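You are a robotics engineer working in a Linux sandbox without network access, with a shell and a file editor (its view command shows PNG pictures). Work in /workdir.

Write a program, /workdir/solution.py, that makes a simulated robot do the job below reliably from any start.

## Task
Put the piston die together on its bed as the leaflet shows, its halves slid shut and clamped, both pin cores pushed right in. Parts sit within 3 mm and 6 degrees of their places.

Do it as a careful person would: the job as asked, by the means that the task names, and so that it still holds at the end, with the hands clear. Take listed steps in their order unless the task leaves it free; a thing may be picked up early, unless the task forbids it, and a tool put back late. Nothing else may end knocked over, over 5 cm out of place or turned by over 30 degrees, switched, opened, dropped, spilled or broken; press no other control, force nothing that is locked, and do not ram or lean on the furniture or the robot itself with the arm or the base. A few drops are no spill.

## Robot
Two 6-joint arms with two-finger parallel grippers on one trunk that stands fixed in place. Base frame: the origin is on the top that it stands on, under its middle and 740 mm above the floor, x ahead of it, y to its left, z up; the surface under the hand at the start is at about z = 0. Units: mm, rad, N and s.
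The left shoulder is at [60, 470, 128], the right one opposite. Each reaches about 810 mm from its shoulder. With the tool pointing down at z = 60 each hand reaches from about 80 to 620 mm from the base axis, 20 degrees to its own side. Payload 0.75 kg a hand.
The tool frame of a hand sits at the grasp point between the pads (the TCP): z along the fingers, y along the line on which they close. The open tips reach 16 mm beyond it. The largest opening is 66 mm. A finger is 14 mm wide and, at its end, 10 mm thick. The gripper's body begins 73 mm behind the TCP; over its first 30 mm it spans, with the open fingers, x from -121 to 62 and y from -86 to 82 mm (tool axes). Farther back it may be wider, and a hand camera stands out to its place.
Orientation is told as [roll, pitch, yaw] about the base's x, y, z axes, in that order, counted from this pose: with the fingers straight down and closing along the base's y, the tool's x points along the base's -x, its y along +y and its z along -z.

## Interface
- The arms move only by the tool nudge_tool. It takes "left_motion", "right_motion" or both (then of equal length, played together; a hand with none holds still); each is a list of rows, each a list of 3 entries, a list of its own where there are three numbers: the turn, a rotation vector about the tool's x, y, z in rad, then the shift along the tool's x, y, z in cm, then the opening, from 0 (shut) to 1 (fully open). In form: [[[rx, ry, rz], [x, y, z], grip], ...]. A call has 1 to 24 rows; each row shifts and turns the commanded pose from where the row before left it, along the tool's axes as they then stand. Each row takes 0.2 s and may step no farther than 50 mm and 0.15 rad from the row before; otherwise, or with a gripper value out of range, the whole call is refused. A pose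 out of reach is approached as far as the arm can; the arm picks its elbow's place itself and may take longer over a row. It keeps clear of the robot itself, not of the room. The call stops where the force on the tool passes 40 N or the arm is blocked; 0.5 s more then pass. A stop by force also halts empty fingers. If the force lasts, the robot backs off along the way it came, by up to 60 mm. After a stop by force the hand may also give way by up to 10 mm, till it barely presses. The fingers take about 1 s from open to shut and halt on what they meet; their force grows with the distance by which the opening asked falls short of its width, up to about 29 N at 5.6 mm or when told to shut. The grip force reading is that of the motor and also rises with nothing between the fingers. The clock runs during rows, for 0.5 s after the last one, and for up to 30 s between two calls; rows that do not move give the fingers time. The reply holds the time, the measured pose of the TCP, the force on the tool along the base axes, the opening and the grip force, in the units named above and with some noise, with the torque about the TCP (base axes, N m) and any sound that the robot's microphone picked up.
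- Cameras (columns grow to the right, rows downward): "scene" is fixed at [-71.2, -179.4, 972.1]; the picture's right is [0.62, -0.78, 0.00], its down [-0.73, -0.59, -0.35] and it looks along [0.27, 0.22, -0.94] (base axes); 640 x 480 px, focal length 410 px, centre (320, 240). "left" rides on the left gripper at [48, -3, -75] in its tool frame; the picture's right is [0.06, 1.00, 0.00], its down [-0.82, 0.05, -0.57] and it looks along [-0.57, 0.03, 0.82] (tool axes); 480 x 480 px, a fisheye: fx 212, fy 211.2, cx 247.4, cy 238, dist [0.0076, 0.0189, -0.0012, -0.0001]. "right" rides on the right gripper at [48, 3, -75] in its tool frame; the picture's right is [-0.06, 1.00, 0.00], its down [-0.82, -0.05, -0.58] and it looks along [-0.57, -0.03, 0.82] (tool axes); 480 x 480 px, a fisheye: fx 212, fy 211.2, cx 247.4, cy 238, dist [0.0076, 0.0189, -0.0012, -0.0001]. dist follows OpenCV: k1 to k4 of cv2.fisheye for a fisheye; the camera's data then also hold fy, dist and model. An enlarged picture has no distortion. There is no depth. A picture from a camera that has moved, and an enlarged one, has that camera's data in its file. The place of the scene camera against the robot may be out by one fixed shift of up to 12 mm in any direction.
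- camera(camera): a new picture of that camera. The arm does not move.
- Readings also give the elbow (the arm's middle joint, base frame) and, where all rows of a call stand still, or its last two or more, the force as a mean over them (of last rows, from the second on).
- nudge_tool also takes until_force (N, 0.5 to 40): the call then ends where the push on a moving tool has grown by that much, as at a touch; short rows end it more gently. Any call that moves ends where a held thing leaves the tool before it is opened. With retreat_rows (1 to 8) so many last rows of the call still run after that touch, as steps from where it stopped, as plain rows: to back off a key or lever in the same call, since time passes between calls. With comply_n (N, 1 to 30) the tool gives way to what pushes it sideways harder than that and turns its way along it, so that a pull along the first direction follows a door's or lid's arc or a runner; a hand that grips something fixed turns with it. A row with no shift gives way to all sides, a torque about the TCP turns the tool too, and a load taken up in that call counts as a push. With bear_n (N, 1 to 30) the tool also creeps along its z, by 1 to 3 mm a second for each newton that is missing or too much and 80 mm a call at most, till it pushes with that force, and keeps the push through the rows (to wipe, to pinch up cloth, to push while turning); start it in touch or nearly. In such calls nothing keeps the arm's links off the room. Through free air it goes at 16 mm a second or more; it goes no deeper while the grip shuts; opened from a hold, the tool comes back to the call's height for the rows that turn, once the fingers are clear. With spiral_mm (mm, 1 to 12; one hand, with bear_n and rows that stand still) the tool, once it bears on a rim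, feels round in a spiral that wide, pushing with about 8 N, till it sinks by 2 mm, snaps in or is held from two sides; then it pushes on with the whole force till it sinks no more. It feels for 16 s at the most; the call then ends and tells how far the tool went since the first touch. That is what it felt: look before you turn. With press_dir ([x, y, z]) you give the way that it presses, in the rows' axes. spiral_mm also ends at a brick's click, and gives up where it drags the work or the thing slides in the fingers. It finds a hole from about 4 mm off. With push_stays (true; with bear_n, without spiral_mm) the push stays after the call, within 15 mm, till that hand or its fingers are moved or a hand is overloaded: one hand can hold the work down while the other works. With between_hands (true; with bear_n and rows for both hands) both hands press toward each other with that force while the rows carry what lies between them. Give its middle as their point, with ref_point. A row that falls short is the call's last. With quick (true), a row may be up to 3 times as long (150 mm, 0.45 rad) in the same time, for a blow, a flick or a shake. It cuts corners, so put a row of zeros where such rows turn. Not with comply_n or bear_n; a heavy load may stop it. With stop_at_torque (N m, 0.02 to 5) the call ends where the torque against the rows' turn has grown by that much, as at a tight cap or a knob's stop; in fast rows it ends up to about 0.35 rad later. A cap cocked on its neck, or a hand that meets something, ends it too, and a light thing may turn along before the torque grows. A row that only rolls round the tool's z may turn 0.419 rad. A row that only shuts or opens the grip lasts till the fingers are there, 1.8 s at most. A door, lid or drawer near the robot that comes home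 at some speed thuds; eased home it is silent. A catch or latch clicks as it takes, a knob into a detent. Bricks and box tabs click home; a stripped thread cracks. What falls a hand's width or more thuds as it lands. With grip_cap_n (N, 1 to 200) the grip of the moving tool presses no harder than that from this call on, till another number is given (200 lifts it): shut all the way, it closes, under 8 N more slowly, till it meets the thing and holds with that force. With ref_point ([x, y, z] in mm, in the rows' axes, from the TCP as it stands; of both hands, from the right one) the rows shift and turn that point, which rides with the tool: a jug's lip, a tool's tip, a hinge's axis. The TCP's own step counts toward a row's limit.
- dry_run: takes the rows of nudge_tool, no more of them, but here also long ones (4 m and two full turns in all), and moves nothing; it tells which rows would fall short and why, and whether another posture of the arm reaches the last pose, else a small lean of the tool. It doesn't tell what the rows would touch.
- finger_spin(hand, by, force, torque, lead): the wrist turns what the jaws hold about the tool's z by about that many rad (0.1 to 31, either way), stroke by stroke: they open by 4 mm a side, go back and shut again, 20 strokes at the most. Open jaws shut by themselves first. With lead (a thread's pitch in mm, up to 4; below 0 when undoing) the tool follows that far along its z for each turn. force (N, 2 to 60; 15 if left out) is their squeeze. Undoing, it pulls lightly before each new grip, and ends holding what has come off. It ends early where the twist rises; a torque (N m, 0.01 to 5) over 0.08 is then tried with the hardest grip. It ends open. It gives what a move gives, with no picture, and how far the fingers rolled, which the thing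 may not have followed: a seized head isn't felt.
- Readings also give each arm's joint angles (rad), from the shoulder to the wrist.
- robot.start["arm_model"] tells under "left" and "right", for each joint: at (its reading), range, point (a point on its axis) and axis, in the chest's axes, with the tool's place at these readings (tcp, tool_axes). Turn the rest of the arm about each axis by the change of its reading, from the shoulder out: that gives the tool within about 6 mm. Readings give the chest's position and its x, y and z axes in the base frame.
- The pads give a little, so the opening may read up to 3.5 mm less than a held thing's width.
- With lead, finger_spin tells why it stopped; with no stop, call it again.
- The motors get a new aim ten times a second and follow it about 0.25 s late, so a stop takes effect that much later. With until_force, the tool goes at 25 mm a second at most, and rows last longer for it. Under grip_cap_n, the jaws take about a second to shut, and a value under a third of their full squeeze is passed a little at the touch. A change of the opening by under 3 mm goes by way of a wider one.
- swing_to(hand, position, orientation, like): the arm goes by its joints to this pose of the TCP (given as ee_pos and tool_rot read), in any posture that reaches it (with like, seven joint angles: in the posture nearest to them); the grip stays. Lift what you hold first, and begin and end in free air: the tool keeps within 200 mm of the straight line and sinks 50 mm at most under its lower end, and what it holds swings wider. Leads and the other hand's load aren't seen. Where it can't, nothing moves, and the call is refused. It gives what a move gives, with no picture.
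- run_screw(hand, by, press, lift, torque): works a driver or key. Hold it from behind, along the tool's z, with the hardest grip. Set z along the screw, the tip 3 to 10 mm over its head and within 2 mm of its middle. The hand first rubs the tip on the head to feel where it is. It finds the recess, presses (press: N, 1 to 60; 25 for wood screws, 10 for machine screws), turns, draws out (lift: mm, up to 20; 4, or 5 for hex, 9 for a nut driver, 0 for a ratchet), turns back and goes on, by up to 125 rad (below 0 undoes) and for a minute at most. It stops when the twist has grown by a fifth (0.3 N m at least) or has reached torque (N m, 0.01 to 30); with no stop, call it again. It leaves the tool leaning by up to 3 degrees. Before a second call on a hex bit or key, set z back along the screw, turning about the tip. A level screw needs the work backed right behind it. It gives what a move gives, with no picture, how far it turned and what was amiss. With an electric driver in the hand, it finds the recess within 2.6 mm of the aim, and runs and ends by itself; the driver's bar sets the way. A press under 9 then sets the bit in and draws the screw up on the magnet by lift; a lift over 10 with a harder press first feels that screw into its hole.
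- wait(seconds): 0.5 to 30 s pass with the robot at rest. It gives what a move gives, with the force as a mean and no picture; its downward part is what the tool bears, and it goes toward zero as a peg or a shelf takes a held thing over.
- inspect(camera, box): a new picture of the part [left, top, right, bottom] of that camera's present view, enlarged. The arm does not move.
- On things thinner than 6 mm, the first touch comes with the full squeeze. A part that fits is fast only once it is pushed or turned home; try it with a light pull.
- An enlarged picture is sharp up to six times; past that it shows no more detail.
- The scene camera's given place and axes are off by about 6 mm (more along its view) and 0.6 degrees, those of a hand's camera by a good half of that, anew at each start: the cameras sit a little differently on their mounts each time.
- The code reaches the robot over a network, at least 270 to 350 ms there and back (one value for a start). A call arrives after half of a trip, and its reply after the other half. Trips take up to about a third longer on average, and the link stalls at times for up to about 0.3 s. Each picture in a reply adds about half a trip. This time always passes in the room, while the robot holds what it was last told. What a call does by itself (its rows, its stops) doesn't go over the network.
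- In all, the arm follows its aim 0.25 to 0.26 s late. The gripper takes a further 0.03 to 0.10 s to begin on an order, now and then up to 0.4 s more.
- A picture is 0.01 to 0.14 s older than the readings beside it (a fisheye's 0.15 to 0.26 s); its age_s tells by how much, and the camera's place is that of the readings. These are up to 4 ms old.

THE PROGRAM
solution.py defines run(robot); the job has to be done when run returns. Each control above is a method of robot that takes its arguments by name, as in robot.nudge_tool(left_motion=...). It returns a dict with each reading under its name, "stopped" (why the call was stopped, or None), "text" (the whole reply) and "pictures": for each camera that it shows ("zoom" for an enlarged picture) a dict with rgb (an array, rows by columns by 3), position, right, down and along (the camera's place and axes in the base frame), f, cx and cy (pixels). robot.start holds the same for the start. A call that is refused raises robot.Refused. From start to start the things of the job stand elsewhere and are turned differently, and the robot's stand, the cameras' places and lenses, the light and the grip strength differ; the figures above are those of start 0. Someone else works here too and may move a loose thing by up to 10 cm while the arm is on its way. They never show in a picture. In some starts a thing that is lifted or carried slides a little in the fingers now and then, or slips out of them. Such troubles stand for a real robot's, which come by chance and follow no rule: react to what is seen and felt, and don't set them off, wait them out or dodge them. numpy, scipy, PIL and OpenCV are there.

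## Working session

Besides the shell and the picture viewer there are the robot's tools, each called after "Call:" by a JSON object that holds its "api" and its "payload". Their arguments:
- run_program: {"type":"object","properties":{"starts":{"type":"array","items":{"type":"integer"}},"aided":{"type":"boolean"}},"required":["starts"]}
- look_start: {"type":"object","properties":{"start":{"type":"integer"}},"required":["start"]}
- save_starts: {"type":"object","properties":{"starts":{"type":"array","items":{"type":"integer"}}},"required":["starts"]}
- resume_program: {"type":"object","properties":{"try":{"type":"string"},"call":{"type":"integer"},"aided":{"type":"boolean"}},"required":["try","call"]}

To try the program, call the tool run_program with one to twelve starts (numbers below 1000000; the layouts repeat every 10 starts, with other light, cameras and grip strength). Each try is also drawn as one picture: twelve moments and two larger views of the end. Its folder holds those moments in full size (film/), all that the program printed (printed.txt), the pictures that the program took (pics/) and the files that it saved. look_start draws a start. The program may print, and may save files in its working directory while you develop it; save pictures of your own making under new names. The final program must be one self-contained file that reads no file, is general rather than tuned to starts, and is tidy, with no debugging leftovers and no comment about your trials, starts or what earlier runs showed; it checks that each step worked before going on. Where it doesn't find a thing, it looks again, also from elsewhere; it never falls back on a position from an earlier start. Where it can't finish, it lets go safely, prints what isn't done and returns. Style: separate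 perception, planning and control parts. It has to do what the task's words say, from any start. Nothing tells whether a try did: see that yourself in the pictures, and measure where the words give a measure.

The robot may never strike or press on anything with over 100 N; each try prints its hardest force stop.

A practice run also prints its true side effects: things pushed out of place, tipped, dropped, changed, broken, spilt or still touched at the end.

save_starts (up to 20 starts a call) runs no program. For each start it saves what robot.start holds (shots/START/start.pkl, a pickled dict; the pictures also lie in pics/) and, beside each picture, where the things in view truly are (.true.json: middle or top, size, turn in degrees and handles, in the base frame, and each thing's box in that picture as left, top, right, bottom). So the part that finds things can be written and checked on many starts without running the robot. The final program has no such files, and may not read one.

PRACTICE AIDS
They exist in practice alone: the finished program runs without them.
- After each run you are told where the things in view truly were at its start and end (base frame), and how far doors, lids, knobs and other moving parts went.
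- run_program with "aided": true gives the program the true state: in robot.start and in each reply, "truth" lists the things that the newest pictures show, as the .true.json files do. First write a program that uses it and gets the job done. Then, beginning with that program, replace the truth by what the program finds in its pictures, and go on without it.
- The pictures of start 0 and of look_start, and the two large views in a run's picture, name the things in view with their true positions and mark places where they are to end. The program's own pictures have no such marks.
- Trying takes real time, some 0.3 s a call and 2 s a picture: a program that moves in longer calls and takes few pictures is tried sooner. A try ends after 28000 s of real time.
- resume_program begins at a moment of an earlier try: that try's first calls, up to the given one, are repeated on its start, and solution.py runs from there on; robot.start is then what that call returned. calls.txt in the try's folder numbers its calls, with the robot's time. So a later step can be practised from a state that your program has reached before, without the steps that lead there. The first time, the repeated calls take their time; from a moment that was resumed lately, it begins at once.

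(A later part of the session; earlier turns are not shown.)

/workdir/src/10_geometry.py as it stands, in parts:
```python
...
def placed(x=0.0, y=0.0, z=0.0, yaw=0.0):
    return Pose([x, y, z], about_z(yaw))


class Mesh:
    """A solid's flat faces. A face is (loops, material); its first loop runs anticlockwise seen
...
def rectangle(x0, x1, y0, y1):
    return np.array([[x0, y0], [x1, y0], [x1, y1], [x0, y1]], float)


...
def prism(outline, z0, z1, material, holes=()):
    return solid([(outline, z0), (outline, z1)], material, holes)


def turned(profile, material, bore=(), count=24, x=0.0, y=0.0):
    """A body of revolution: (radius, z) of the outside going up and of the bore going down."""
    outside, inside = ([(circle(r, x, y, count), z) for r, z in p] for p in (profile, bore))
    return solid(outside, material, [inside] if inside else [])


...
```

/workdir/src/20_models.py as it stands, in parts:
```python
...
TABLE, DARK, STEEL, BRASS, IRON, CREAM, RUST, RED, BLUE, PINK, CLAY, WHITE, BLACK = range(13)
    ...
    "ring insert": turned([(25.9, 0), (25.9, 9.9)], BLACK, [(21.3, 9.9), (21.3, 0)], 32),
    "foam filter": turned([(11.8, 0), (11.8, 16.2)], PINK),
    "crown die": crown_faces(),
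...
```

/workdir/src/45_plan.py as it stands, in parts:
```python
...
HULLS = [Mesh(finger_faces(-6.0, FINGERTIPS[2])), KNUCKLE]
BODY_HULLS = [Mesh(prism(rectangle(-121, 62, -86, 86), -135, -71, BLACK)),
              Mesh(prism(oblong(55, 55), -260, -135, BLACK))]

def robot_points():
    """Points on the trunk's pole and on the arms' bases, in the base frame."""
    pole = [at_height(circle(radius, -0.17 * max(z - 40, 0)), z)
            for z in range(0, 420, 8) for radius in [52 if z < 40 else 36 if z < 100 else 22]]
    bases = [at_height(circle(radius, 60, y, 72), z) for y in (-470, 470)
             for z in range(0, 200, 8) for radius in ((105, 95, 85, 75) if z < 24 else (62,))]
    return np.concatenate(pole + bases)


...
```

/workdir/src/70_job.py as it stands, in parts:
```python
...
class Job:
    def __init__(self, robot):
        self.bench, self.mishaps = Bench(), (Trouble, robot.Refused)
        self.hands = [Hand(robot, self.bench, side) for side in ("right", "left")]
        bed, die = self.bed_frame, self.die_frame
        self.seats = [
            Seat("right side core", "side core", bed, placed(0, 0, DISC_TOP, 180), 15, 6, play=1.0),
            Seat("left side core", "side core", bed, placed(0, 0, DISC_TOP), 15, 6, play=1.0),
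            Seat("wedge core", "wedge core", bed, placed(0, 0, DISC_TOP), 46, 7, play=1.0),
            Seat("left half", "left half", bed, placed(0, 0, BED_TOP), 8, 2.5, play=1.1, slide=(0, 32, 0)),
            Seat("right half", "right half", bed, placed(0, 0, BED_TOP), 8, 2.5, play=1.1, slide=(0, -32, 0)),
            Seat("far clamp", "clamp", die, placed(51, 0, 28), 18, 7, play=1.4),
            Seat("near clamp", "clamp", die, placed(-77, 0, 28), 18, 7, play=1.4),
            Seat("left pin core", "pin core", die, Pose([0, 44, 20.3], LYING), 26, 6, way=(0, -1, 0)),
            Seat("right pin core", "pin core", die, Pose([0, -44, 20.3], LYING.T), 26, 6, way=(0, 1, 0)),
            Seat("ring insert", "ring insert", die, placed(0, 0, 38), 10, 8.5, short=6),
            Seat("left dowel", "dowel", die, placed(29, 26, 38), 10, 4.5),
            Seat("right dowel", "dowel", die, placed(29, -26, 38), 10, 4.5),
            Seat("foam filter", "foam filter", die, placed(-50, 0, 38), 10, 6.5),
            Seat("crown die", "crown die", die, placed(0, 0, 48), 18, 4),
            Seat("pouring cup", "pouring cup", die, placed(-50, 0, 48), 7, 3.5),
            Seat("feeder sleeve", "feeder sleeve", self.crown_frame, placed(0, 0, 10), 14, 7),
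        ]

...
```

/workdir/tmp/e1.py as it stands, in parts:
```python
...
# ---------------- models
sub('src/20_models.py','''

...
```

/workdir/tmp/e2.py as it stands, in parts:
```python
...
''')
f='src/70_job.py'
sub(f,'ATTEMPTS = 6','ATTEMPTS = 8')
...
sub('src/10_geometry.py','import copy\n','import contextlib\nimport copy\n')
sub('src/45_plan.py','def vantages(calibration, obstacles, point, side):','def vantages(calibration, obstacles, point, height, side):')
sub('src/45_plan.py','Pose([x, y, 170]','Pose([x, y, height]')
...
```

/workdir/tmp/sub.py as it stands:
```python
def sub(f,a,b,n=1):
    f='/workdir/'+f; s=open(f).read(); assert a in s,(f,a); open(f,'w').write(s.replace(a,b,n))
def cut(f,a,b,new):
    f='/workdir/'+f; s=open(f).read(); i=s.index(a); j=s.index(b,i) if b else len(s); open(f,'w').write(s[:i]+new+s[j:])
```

View /workdir/tmp/m.png

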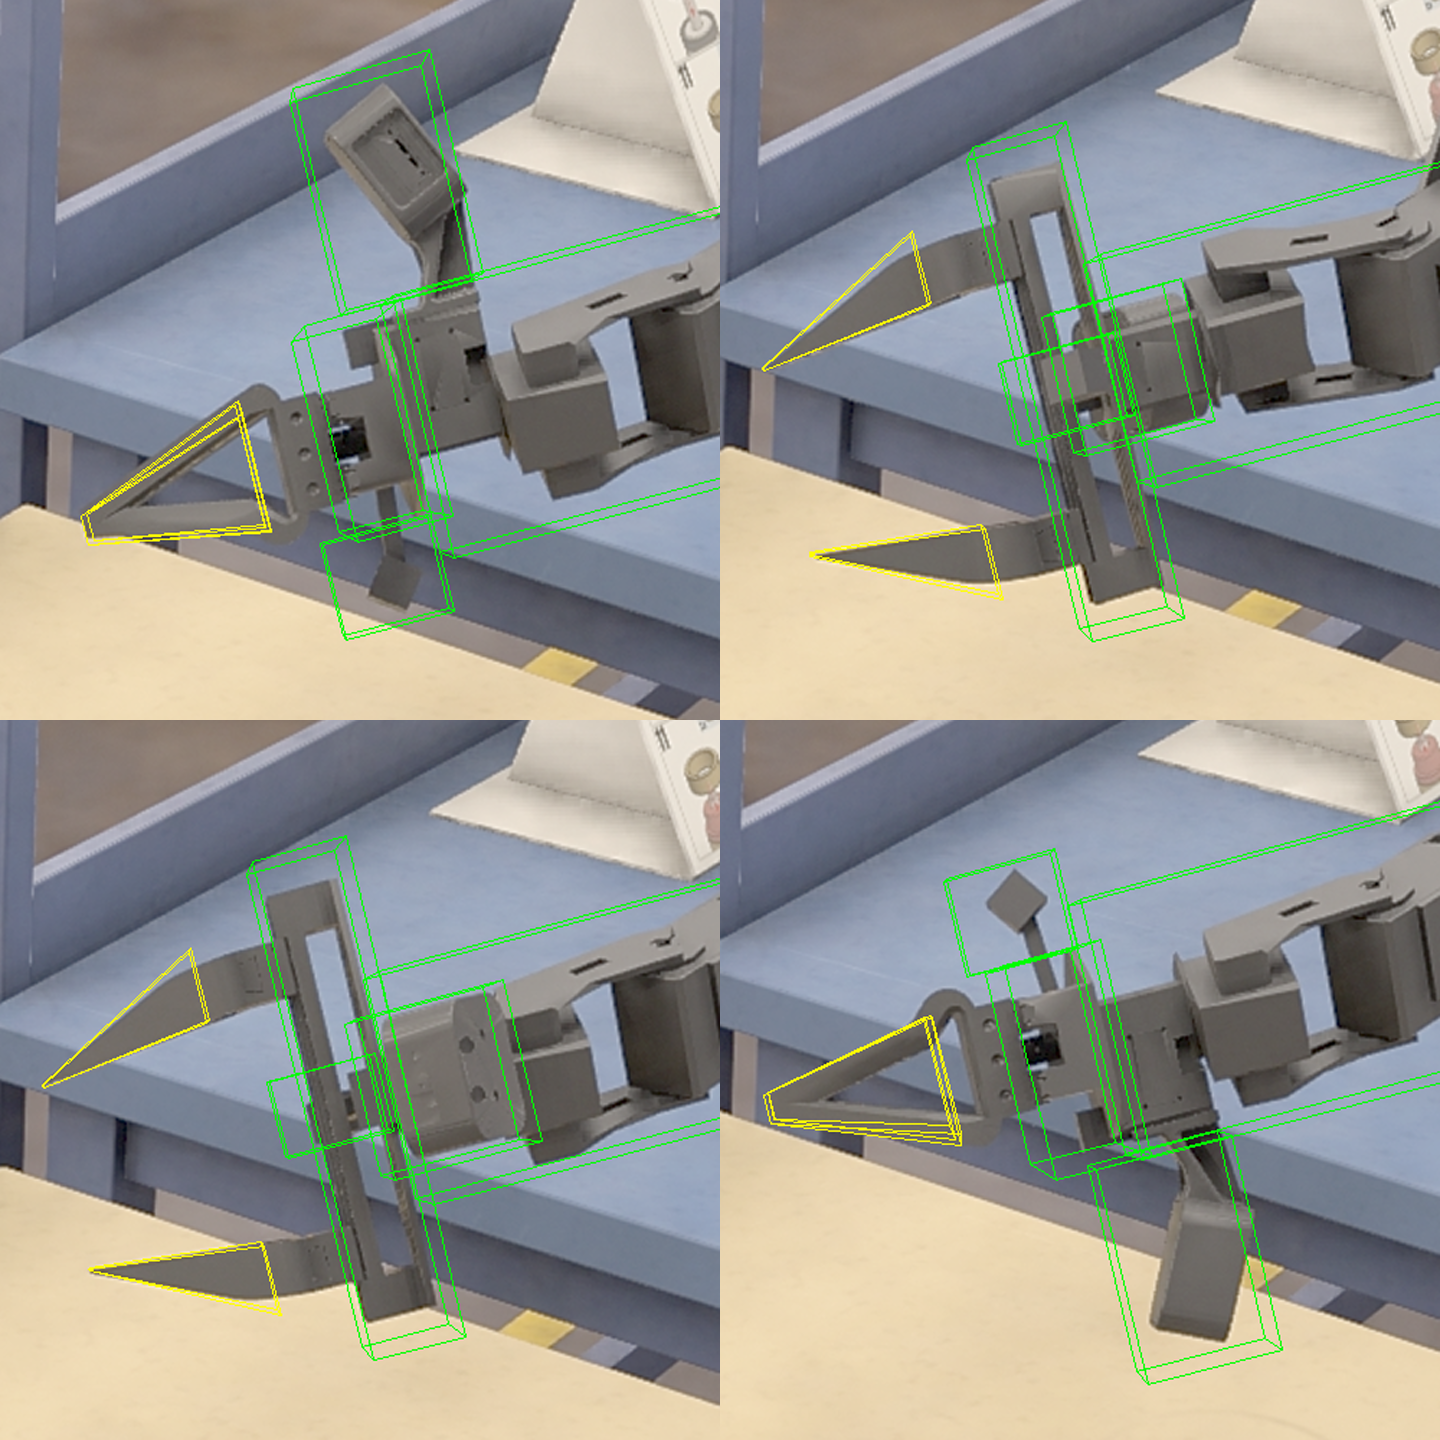

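```bash
cd /workdir; cp -r src tmp/src_031; cat dev/fallplans.py; cat dev/fake.py; cat dev/smoke.py; cat tmp/fd.py; cat tmp/sub.py; cat dev/plans.py
```

```text
"""fallplans.py layout n seats...: plans grasps for toppled parts at random places."""
import sys; argv=sys.argv; __name__='x'; exec(open('/workdir/dev/plans.py').read())
n,N=int(argv[1]),int(argv[2]); job=make(n); rng=np.random.default_rng(1); want=[int(a) for a in argv[3:]]
for k,seat in enumerate(job.seats):
    t=job.part_for(seat); home=t.pose
    for ri,rest in enumerate(TOPPLED.get(t.name,[]) if k in want else []):
        out=[]; t0=time.time()
        for _ in range(N):
            while True:
                xy=home.t[:2]+rng.uniform(0,1)*(seat.pose.t[:2]-home.t[:2])+rng.normal(size=2)*30; R=about_z(rng.uniform(0,360))@rest; b=job.bench.bed.pose.inverse(np.r_[xy,0])
                fl=BED_TOP if -60<b[0]<35 and 45<abs(b[1])<80 else 0
                P=Pose(np.r_[xy-(R@t.kind.mesh.centre)[:2],fl-(t.kind.mesh.points@R[2]).min()],R); O=job.hands[0].obstacles(t).low; O=O[O[:,2]>fl+.5]; Q=P(t.kind.mesh.points)
                if np.linalg.norm(O[:,None,:2]-Q[None,::3,:2],axis=2).min()>4 and (fl or not(-125<b[0]<100 and abs(b[1])<108)): break
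            t.pose=P; t.tried=[]
            try: h,g=job.choose(t,seat); out.append(f'{h.arm.hand[0]}{g.cost:.0f}'+'b'*(fl>0))
            except Trouble: out.append(f'NONE({xy[0]:.0f},{xy[1]:.0f},{fl:.0f},{np.degrees(np.arctan2(R[1,2],R[0,2])):.0f})')
        print(k,seat.label,ri,' '.join(out),f'{time.time()-t0:.0f}s',flush=True)
    t.put(seat.pose,SEATED,SEATED); t.fitted=True
"""A kinematic stand-in for the robot, drawn with my own meshes; for smoke tests only."""
import pickle,copy
class Fake:
    class Refused(Exception): pass
    def __init__(s,start,seed=0,err=1.0):
        S=pickle.load(open(f'/workdir/shots/{start}/start.pkl','rb')); s.S=S; s.rng=np.random.default_rng(seed); s.t=0; s.tag=''; s.calls=0
        s.things=[[n,p] for n,p in true_poses(start)]+[['leaflet',placed(*LEAF[start%10][:2],0,LEAF[start%10][2])]]
        s.L={h:Linkage(S,h) for h in ('left','right')}; s.off={h:s.rng.normal(size=6)*[.01,.01,.01,.02,.02,.02]*err for h in s.L}
        s.q={h:s.L[h].inverse(read_tool(S,h),np.array(S[h+'_joint angles'])[s.L[h].moving]) for h in s.L}; s.cmd={h:read_tool(S,h) for h in s.L}
        s.mount={h:read_tool(S,h).inverse@read_camera(S['pictures'][h]) for h in s.L}; s.gap={h:66. for h in s.L}; s.held={h:None for h in s.L}; s.W=np.array([2.3,14,8,3.5,4.5,2.7])/1000
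        s.start={**S,**s.read(),'pictures':{h:s.camera(camera=h)['pictures'][h] for h in s.L}}; s.hook=None
    def true(s,h): return s.L[h].forward(s.q[h]+s.off[h])[0]
    def read(s,text=''):
        r={'stopped':None,'text':text,'t':s.t,'pictures':{}}
        for h in s.L:
            T=s.L[h].forward(s.q[h])[0]; r[h+'_ee_pos']=T.t.tolist(); r[h+'_tool_rot']=Rotation.from_matrix(T.R@POINTING_DOWN.T).as_euler('xyz').tolist()
            r[h+'_joint angles']=np.insert(s.q[h],2,0).tolist(); r[h+'_finger_gap']=s.gap[h]; r[h+'_contact_force']=[0,0,0]; r[h+'_grasp_force']=0
        return r
    def swing_to(s,**k): return s.read()
    def dry_run(s,**k): return {'text':'every row is in reach','stopped':None}
    def wait(s,seconds): return s.read()
    def nudge_tool(s,left_motion=None,right_motion=None,**k):
        s.calls+=1; text=''
        for h,rows in (('left',left_motion),('right',right_motion)):
            if not rows: continue
            assert 1<=len(rows)<=24
            for rv,sh,g in rows:
                assert np.linalg.norm(rv)<=.15 and np.linalg.norm(sh)<=5 and 0<=g<=1
                s.cmd[h]=s.cmd[h]@Pose(np.array(sh)*10,turn(rv)); aim=s.L[h].inverse(s.cmd[h],s.q[h]); lim=np.clip(aim,*s.L[h].range.T)
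                if np.linalg.norm(s.L[h].forward(lim)[0].minus(s.cmd[h])*[1,1,1,100,100,100])>3: text='out of reach'; print('FAKE: out of reach',h,s.cmd[h].t,aim); s.cmd[h]=s.L[h].forward(s.q[h])[0]; break
                old=s.q[h]; s.q[h]=np.clip(old,aim-s.W,aim+s.W); T=s.true(h); s.t+=.2
                if s.held[h]:
                    s.held[h][0][1]=T@s.held[h][1]
                    if s.hook: s.hook(s,h,'carry')
                    if s.held[h] and g*66>s.gap[h]+.3: th=s.held[h][0]; s.held[h]=None; s.hook and s.hook(s,h,'release',th)
                if not s.held[h]:
                    was=s.gap[h]; s.gap[h]=g*66
                    for th in s.things if g*66<was-1 else []:
                        if th[0] in SEATS or th[0] in('bed','leaflet'): continue
                        p=(T.inverse@th[1])(KINDS[th[0]].points); p=p[(p[:,2]<16)&(p[:,0]>-1.5)&(p[:,0]<10)&(abs(p[:,1])<was/2+.5)]
                        if len(p)>3 and np.ptp(p[:,1])>g*66:
                            s.gap[h]=np.ptp(p[:,1]); s.held[h]=(th,(T.inverse@th[1]).shifted([0,-(p[:,1].max()+p[:,1].min())/2,0])); break
                if s.hook: s.hook(s,h,'row')
        s.t+=.85; return s.read(text)
    def render(s,h,d):
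        T=s.true(h); cam=T@s.mount[h]; pc=Picture({**d,'rgb':np.zeros((480,480,3),np.uint8)}); u=np.stack(np.meshgrid(np.arange(480),np.arange(480)),-1).reshape(-1,2); rays=pc.rays(u)@cam.R.T
        depth,own,nrm,mat=cast([Body(KINDS[n].mesh,Placement(p)) for n,p in s.things]+gripper_bodies(Placement(T),Pose(),s.gap[h]),cam.t,rays)
        C=np.array([COLOURS[m][0] for m in range(13)])[mat]+[5.1,.17,.34]; C[own>=0,0]+=.35*(nrm[own>=0]@[.3,.4,.87])-.2; C[own>=len(s.things),0]=3.6
        g=C[:,0]-(C[:,1]-C[:,2])/3; im=(np.exp(np.c_[g+C[:,1],g,g-C[:,2]])-12).reshape(480,480,3); im[~pc.shows(u,0).reshape(480,480)]=0
        im=cv2.GaussianBlur(im,(0,0),.7)+s.rng.normal(size=im.shape)*1.5; c=s.L[h].forward(s.q[h])[0]@s.mount[h]; s.t+=.5
        return {**d,'rgb':np.clip(im,0,255).astype(np.uint8),'position':c.t,'right':c.R[:,0],'down':c.R[:,1],'along':c.R[:,2]}
    def camera(s,camera): return {'pictures':{camera:s.render(camera,s.S['pictures'][camera])},'stopped':None,'text':''}
    def inspect(s,camera,box):
        pc=Picture(s.S['pictures'][camera]); r=pc.rays([box[:2],box[2:]]); r=r[:,:2]/r[:,2:]; f=480/np.ptp(r,axis=0).max()
        return {'pictures':{'zoom':s.render(camera,dict(f=f,cx=240-f*r[:,0].mean(),cy=240-f*r[:,1].mean()))},'stopped':None,'text':''}
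LEAF=[(415,97,7),(456,8,0),(441,58,-6),(421,156,-2),(375,111,-6),(415,-137,1),(367,153,-14),(450,-110,0),(433,43,3),(411,102,-7)]
"""smoke.py START FIRST LAST [python code]: runs seats FIRST..LAST-1 on the fake; earlier parts are teleported."""
import sys,os,time
exec(compile(open('/workdir/solution.py').read(),'solution.py','exec')); exec(open('/workdir/dev/truth.py').read()); exec(open('/workdir/dev/fake.py').read())
os.makedirs('/tmp/fake'+sys.argv[1],exist_ok=True); os.chdir('/tmp/fake'+sys.argv[1]); t0=time.time(); F=Fake(int(sys.argv[1])); first,last=int(sys.argv[2]),int(sys.argv[3])
_L=robot=Log(F); robot.base=0; job=Job(robot); job.survey(); BED=F.things[0][1]; ATTEMPTS=4
def true_seat(seat): return BED@{'bed_frame':Pose(),'die_frame':placed(0,0,BED_TOP),'crown_frame':placed(0,0,BED_TOP+48)}[seat.frame.__name__]@seat.local
for seat in job.seats[:first]:
    t=[t for t in job.named(seat.name) if not t.fitted][0]; th=min([x for x in F.things if x[0]==seat.name],key=lambda x:np.linalg.norm(x[1].t-t.pose.t))
    th[1]=true_seat(seat); t.put(seat.pose,SEATED,SEATED); t.fitted=True
def hook(s,h,what,th=None):
    if what=='release':
        for seat in job.seats:
            P=true_seat(seat); d=th[1].t-P.t
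            if seat.name==th[0] and np.linalg.norm(d)<13 and (th[0]!='side core' or abs((P.inverse@th[1]).yaw)<90):
                rep=KINDS[th[0]].repeats; th[1]=P@placed(yaw=round((P.inverse@th[1]).yaw/180)*180 if rep==2 else 0); print('FAKE seated from',d); return
        th[1]=th[1].shifted([0,0,max(0,-th[1](KINDS[th[0]].points)[:,2].min())]); print('FAKE released at',th[1].t,th[1].tilt)
F.hook=hook
if len(sys.argv)>4: exec(sys.argv[4])
for n,seat in list(enumerate(job.seats))[first:last]:
    print('==',n,seat.label,_calls(),f'cpu={time.process_time():.0f}'); print(job.complete(seat))
print('sim',F.t,'real',time.time()-t0)
_h=hook; _n=[0]; _done=set()
def hook(s,h,what,th=None):
    if what=='carry' and s.held[h]:
        t=s.held[h][0]
        if id(t) not in _done and t[1].t[2]>70:
            _done.add(id(t)); s.held[h]=None; s.gap[h]=0.; R=about_z(s.rng.uniform(0,360))@(TOPPLED.get(t[0],[np.eye(3)])[0]); xy=np.array([330,190*np.sign(t[1].t[1])])+s.rng.uniform(-20,20,2)
            t[1]=Pose(np.r_[xy,-(KINDS[t[0]].mesh.points@R[2]).min()],R); print('FAKE dropped',t[0],t[1].t,t[1].yaw)
    else: _h(s,h,what,th)
F.hook=hook
def sub(f,a,b,n=1):
    f='/workdir/'+f; s=open(f).read(); assert a in s,(f,a); open(f,'w').write(s.replace(a,b,n))
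def cut(f,a,b,new):
    f='/workdir/'+f; s=open(f).read(); i=s.index(a); j=s.index(b,i) if b else len(s); open(f,'w').write(s[:i]+new+s[j:])
"""plans.py layouts...: plans every grasp from the true poses."""
exec(open('/workdir/dev/env.py').read()); exec(open('/workdir/dev/truth.py').read()); exec(open('/workdir/dev/fake.py').read())
import time
def make(n):
    S=pickle.load(open(f'/workdir/shots/{n}/start.pkl','rb'))
    class R:
        start=S
        class Refused(Exception): pass
        def swing_to(s,**k): return S
    Eye.measure_fingers=lambda s,p:None; Arm.can_follow=lambda s,p:True; Hand.park=lambda s:None
    job=Job(R()); T=true_poses(n); job.bench.bed.pose=T[0][1]
    for nm,p in T[1:]: job.bench.add(nm).put(p,SEATED,SEATED)
    job.bench.leaflet=placed(*LEAF[n%10][:2],0,LEAF[n%10][2]); return job
if __name__=='__main__':
  for n in map(int,sys.argv[1:]):
    job=make(n); out=[]; t0=time.time()
    for seat in job.seats:
        try: t=job.part_for(seat); h,g=job.choose(t,seat); out.append(f'{h.arm.hand[0]}{g.cost:.0f}/{180-(t.pose@g.pose).tilt:.0f}')
        except Trouble as e: out.append('NONE:'+seat.label); t=[t for t in job.named(seat.name) if not t.fitted][0]
        t.put(seat.pose,SEATED,SEATED); t.fitted=True
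    print(n,' '.join(out),f'{time.time()-t0:.0f}s',flush=True)
```

```bash
cd /workdir/tmp; OMP_NUM_THREADS=1 python ../dev/plans.py 0 1 2 3 4 5 6 7 8 9 > plans_old.txt; python - <<'P'
from sub import *
cut('src/45_plan.py','BODY_HULLS = ','\n\ndef robot_points','''# The fingers' rail, the bracket and the camera on either side of it, and the wrist.
BODY_HULLS = [Mesh(prism(rectangle(*sides), back, front, BLACK)) for *sides, back, front in (
    (-38, 32, -86, 86, -103, -71), (-121, -38, -28, 28, -142, -93), (32, 63, -15, 15, -96, -68),
    (-50, 50, -50, 50, -260, -103))]
''')
sub('src/20_models.py','turned([(11.8, 0), (11.8, 16.2)], PINK)','turned([(11.8, 0), (11.8, 16.7)], PINK)')
sub('src/70_job.py','placed(-50, 0, 38), 10, 6.5)','placed(-50, 0, 39), 9, 5.5)')
P
cd ..; cat tmp/plans_old.txt; OMP_NUM_THREADS=1 python dev/plans.py 0 1 2 3 4 5 6 7 8 9
```

```text
0 l3/0 l6/0 l5/0 l4/0 r4/0 l4/0 l5/0 l42/0 r9/0 l12/0 r7/10 r3/0 r9/0 r6/0 r4/0 r7/10 34s
1 l3/0 l6/0 l5/0 l4/0 r4/0 l10/0 l6/0 l8/0 r9/0 l11/0 r3/0 r3/0 r9/0 r3/0 r3/0 r4/0 23s
2 l3/0 l6/0 l5/0 l4/0 r4/0 l4/0 l5/0 l42/0 r9/0 l11/0 r7/10 r3/0 r9/0 r6/0 r4/0 r7/10 34s
3 l3/0 l6/0 l5/0 l4/0 r4/0 l4/0 l5/0 l42/0 r9/0 l11/0 r7/10 r3/0 r9/0 r6/0 r4/0 r6/10 32s
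4 l3/0 l6/0 l5/0 l4/0 r4/0 l4/0 l5/0 l42/0 r9/0 l16/0 r7/10 r3/0 r9/0 r6/0 r4/0 r7/10 45s
5 l3/0 l6/0 l5/0 l4/0 r4/0 l5/0 l5/0 l8/0 r9/0 l11/0 r3/0 r3/0 r9/0 r3/0 r3/0 r5/0 24s
6 l3/0 l6/0 l5/0 l4/0 r4/0 l5/0 l5/0 l42/0 r9/0 l11/0 r7/10 r3/0 r9/0 r6/0 r4/0 r7/10 44s
7 l4/0 l6/0 l5/0 l4/0 r4/0 l8/10 l6/0 l8/0 r42/0 l11/0 r3/0 r3/0 r9/0 r3/0 r3/0 r8/0 31s
8 l4/0 l6/0 l5/0 l4/0 r4/0 l8/10 l5/0 l8/0 r42/0 l11/0 r3/0 r3/0 r9/0 r3/0 r3/0 r4/0 27s
9 l3/0 l6/0 l5/0 l4/0 r4/0 l5/0 l5/0 l8/0 r9/0 l11/0 r3/0 r3/0 r9/0 r3/0 r3/0 r16/20 31s
0 l3/0 l6/0 l5/0 l4/0 r4/0 l4/0 l4/0 l8/0 r9/0 l12/0 r7/10 r3/0 r6/0 r6/0 r4/0 r7/10 32s
1 l3/0 l6/0 l5/0 l4/0 r4/0 l9/0 l6/0 l8/0 r9/0 l11/0 r3/0 r3/0 r6/0 r3/0 r3/0 r4/0 23s
2 l3/0 l6/0 l5/0 l4/0 r4/0 l4/0 l4/0 l8/0 r9/0 l11/0 r7/10 r3/0 r6/0 r6/0 r4/0 r7/10 34s
3 l3/0 l6/0 l5/0 l4/0 r4/0 l4/0 l4/0 l8/0 r9/0 l11/0 r7/10 r3/0 r6/0 r6/0 r4/0 r6/10 31s
4 l3/0 l6/0 l5/0 l4/0 r4/0 l4/0 l4/0 l8/0 r9/0 l17/10 r7/10 r3/0 r6/0 r6/0 r4/0 r7/10 40s
5 l3/0 l6/0 l5/0 l4/0 r4/0 l5/0 l5/0 l8/0 r9/0 l11/0 r3/0 r3/0 r6/0 r3/0 r3/0 r6/0 24s
6 l3/0 l6/0 l5/0 l4/0 r4/0 l5/0 l4/0 l8/0 r9/0 l11/0 r7/10 r3/0 r6/0 r6/0 r4/0 r7/10 32s
7 l4/0 l6/0 l5/0 l4/0 r4/0 l8/10 l6/0 l8/0 r9/0 l11/0 r3/0 r3/0 r6/0 r3/0 r3/0 r8/0 19s
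Still running in the background as job /tmp/bash_jobs.1000/6f92c87a2d5f (pid 4542).
```

```bash
cd /workdir; export OMP_NUM_THREADS=1; (python dev/fallplans.py 0 8 0 1 2 5 6 7 10 12 14 15 > tmp/f0.txt &  python dev/fallplans.py 7 8 0 1 2 5 6 7 10 12 14 15 > tmp/f7.txt; wait); cat tmp/f0.txt tmp/f7.txt
```

```text
0 right side core 0 NONE(258,270,0,4) NONE(243,259,0,-160) NONE(270,220,0,152) NONE(256,242,0,3) NONE(233,108,22,125) NONE(211,103,22,99) NONE(223,117,22,52) NONE(221,270,0,-15) 8s
0 right side core 1 NONE(284,223,0,20) NONE(291,221,0,-53) l64 NONE(323,285,0,-52) l60 NONE(281,255,0,154) NONE(239,272,0,-135) NONE(266,254,0,134) 8s
1 left side core 0 l19b l77 l50b l76 NONE(317,215,0,-15) NONE(299,224,0,-136) NONE(322,268,0,-43) NONE(209,232,0,-93) 6s
1 left side core 1 NONE(213,117,22,26) NONE(219,248,0,164) NONE(231,256,0,65) NONE(217,120,22,85) NONE(278,261,0,26) NONE(158,261,0,7) NONE(286,238,0,-166) NONE(294,217,0,-114) 7s
2 wedge core 0 l21 l65 r20b l53b l68b NONE(178,226,0,-147) l20b l72 8s
5 far clamp 0 NONE(162,107,22,-0) l59 l18 l16 l72 NONE(55,94,0,-34) l19b l18 6s
5 far clamp 1 NONE(183,115,22,-17) NONE(183,-2,22,102) NONE(71,92,0,18) l66 l17b l64 l17b l20 4s
6 near clamp 0 NONE(169,96,22,-157) l16 l18 r24 NONE(133,290,0,-48) l66 l16 l22 4s
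6 near clamp 1 l16 l16 l16 l18b l68 l16 l76 NONE(98,301,0,-71) 3s
7 left pin core 0 l10 l8 l8 l8 l8 l8 l48 l8 7s
7 left pin core 1 NONE(176,130,22,80) NONE(121,180,0,-173) NONE(213,237,0,39) NONE(128,288,0,-38) NONE(184,165,0,-66) NONE(117,277,0,-109) NONE(159,172,0,102) NONE(122,317,0,173) 6s
10 left dowel 0 r18 r18 r18 r57 r18 r18 r19 r18 53s
12 foam filter 0 r72 r22 r48 r74 r19 r25 r73 r72 33s
14 pouring cup 0 r13 r13 r15 r13 r15 r14 r13 r13 26s
15 feeder sleeve 0 r15 r15 r17 r65 r64 r26 r17b r62 36s
0 right side core 0 NONE(248,77,0,104) NONE(258,170,0,4) NONE(191,87,0,141) NONE(245,89,0,-37) r45 NONE(262,82,0,121) NONE(221,90,0,12) NONE(233,8,22,125) 7s
0 right side core 1 NONE(211,3,22,-81) l23b l19 l18 l15 NONE(323,185,0,-52) l66 l18 5s
1 left side core 0 NONE(204,82,0,-81) l19 NONE(218,75,0,-14) NONE(208,139,0,-13) l26 l19b l21 l77 6s
1 left side core 1 NONE(217,25,22,55) NONE(253,167,0,-166) NONE(234,83,0,44) NONE(217,283,0,121) NONE(209,132,0,87) NONE(213,17,22,26) NONE(219,148,0,164) NONE(231,156,0,65) 8s
2 wedge core 0 l20b NONE(226,80,0,-144) l17 l20 l68 l18 r79 r20b 8s
5 far clamp 0 l71 l64 NONE(219,14,22,-99) l18 l16 l16 NONE(184,77,0,-26) l18 8s
5 far clamp 1 l77 l17 l18 l16 l77 NONE(190,9,22,-103) l16 l16 4s
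6 near clamp 0 l21 r79 l75 NONE(65,-6,0,17) l70 l20 l20 l20 4s
6 near clamp 1 l18 NONE(104,79,0,-75) NONE(73,15,0,-12) NONE(63,41,0,-46) l80 l16 NONE(42,-13,0,1) l18 3s
7 left pin core 0 NONE(186,14,22,-7) l8 l8 l8 l15b l10 r13 l8 6s
7 left pin core 1 NONE(189,168,0,156) NONE(246,70,0,-32) NONE(180,109,0,-125) NONE(130,164,0,5) NONE(206,140,0,5) NONE(227,16,22,69) NONE(225,111,0,57) NONE(263,73,0,-165) 9s
10 left dowel 0 r18 r18 r18 r20 r18 r18 r74 r18 54s
12 foam filter 0 r25b r50 r21b r24 r49b r61b r41 r66 25s
14 pouring cup 0 r67 r71 r13 r13 r13 r13 r13 r13 25s
15 feeder sleeve 0 r72 r70 r18 r71 r75 r68 r73 r17 40s
```

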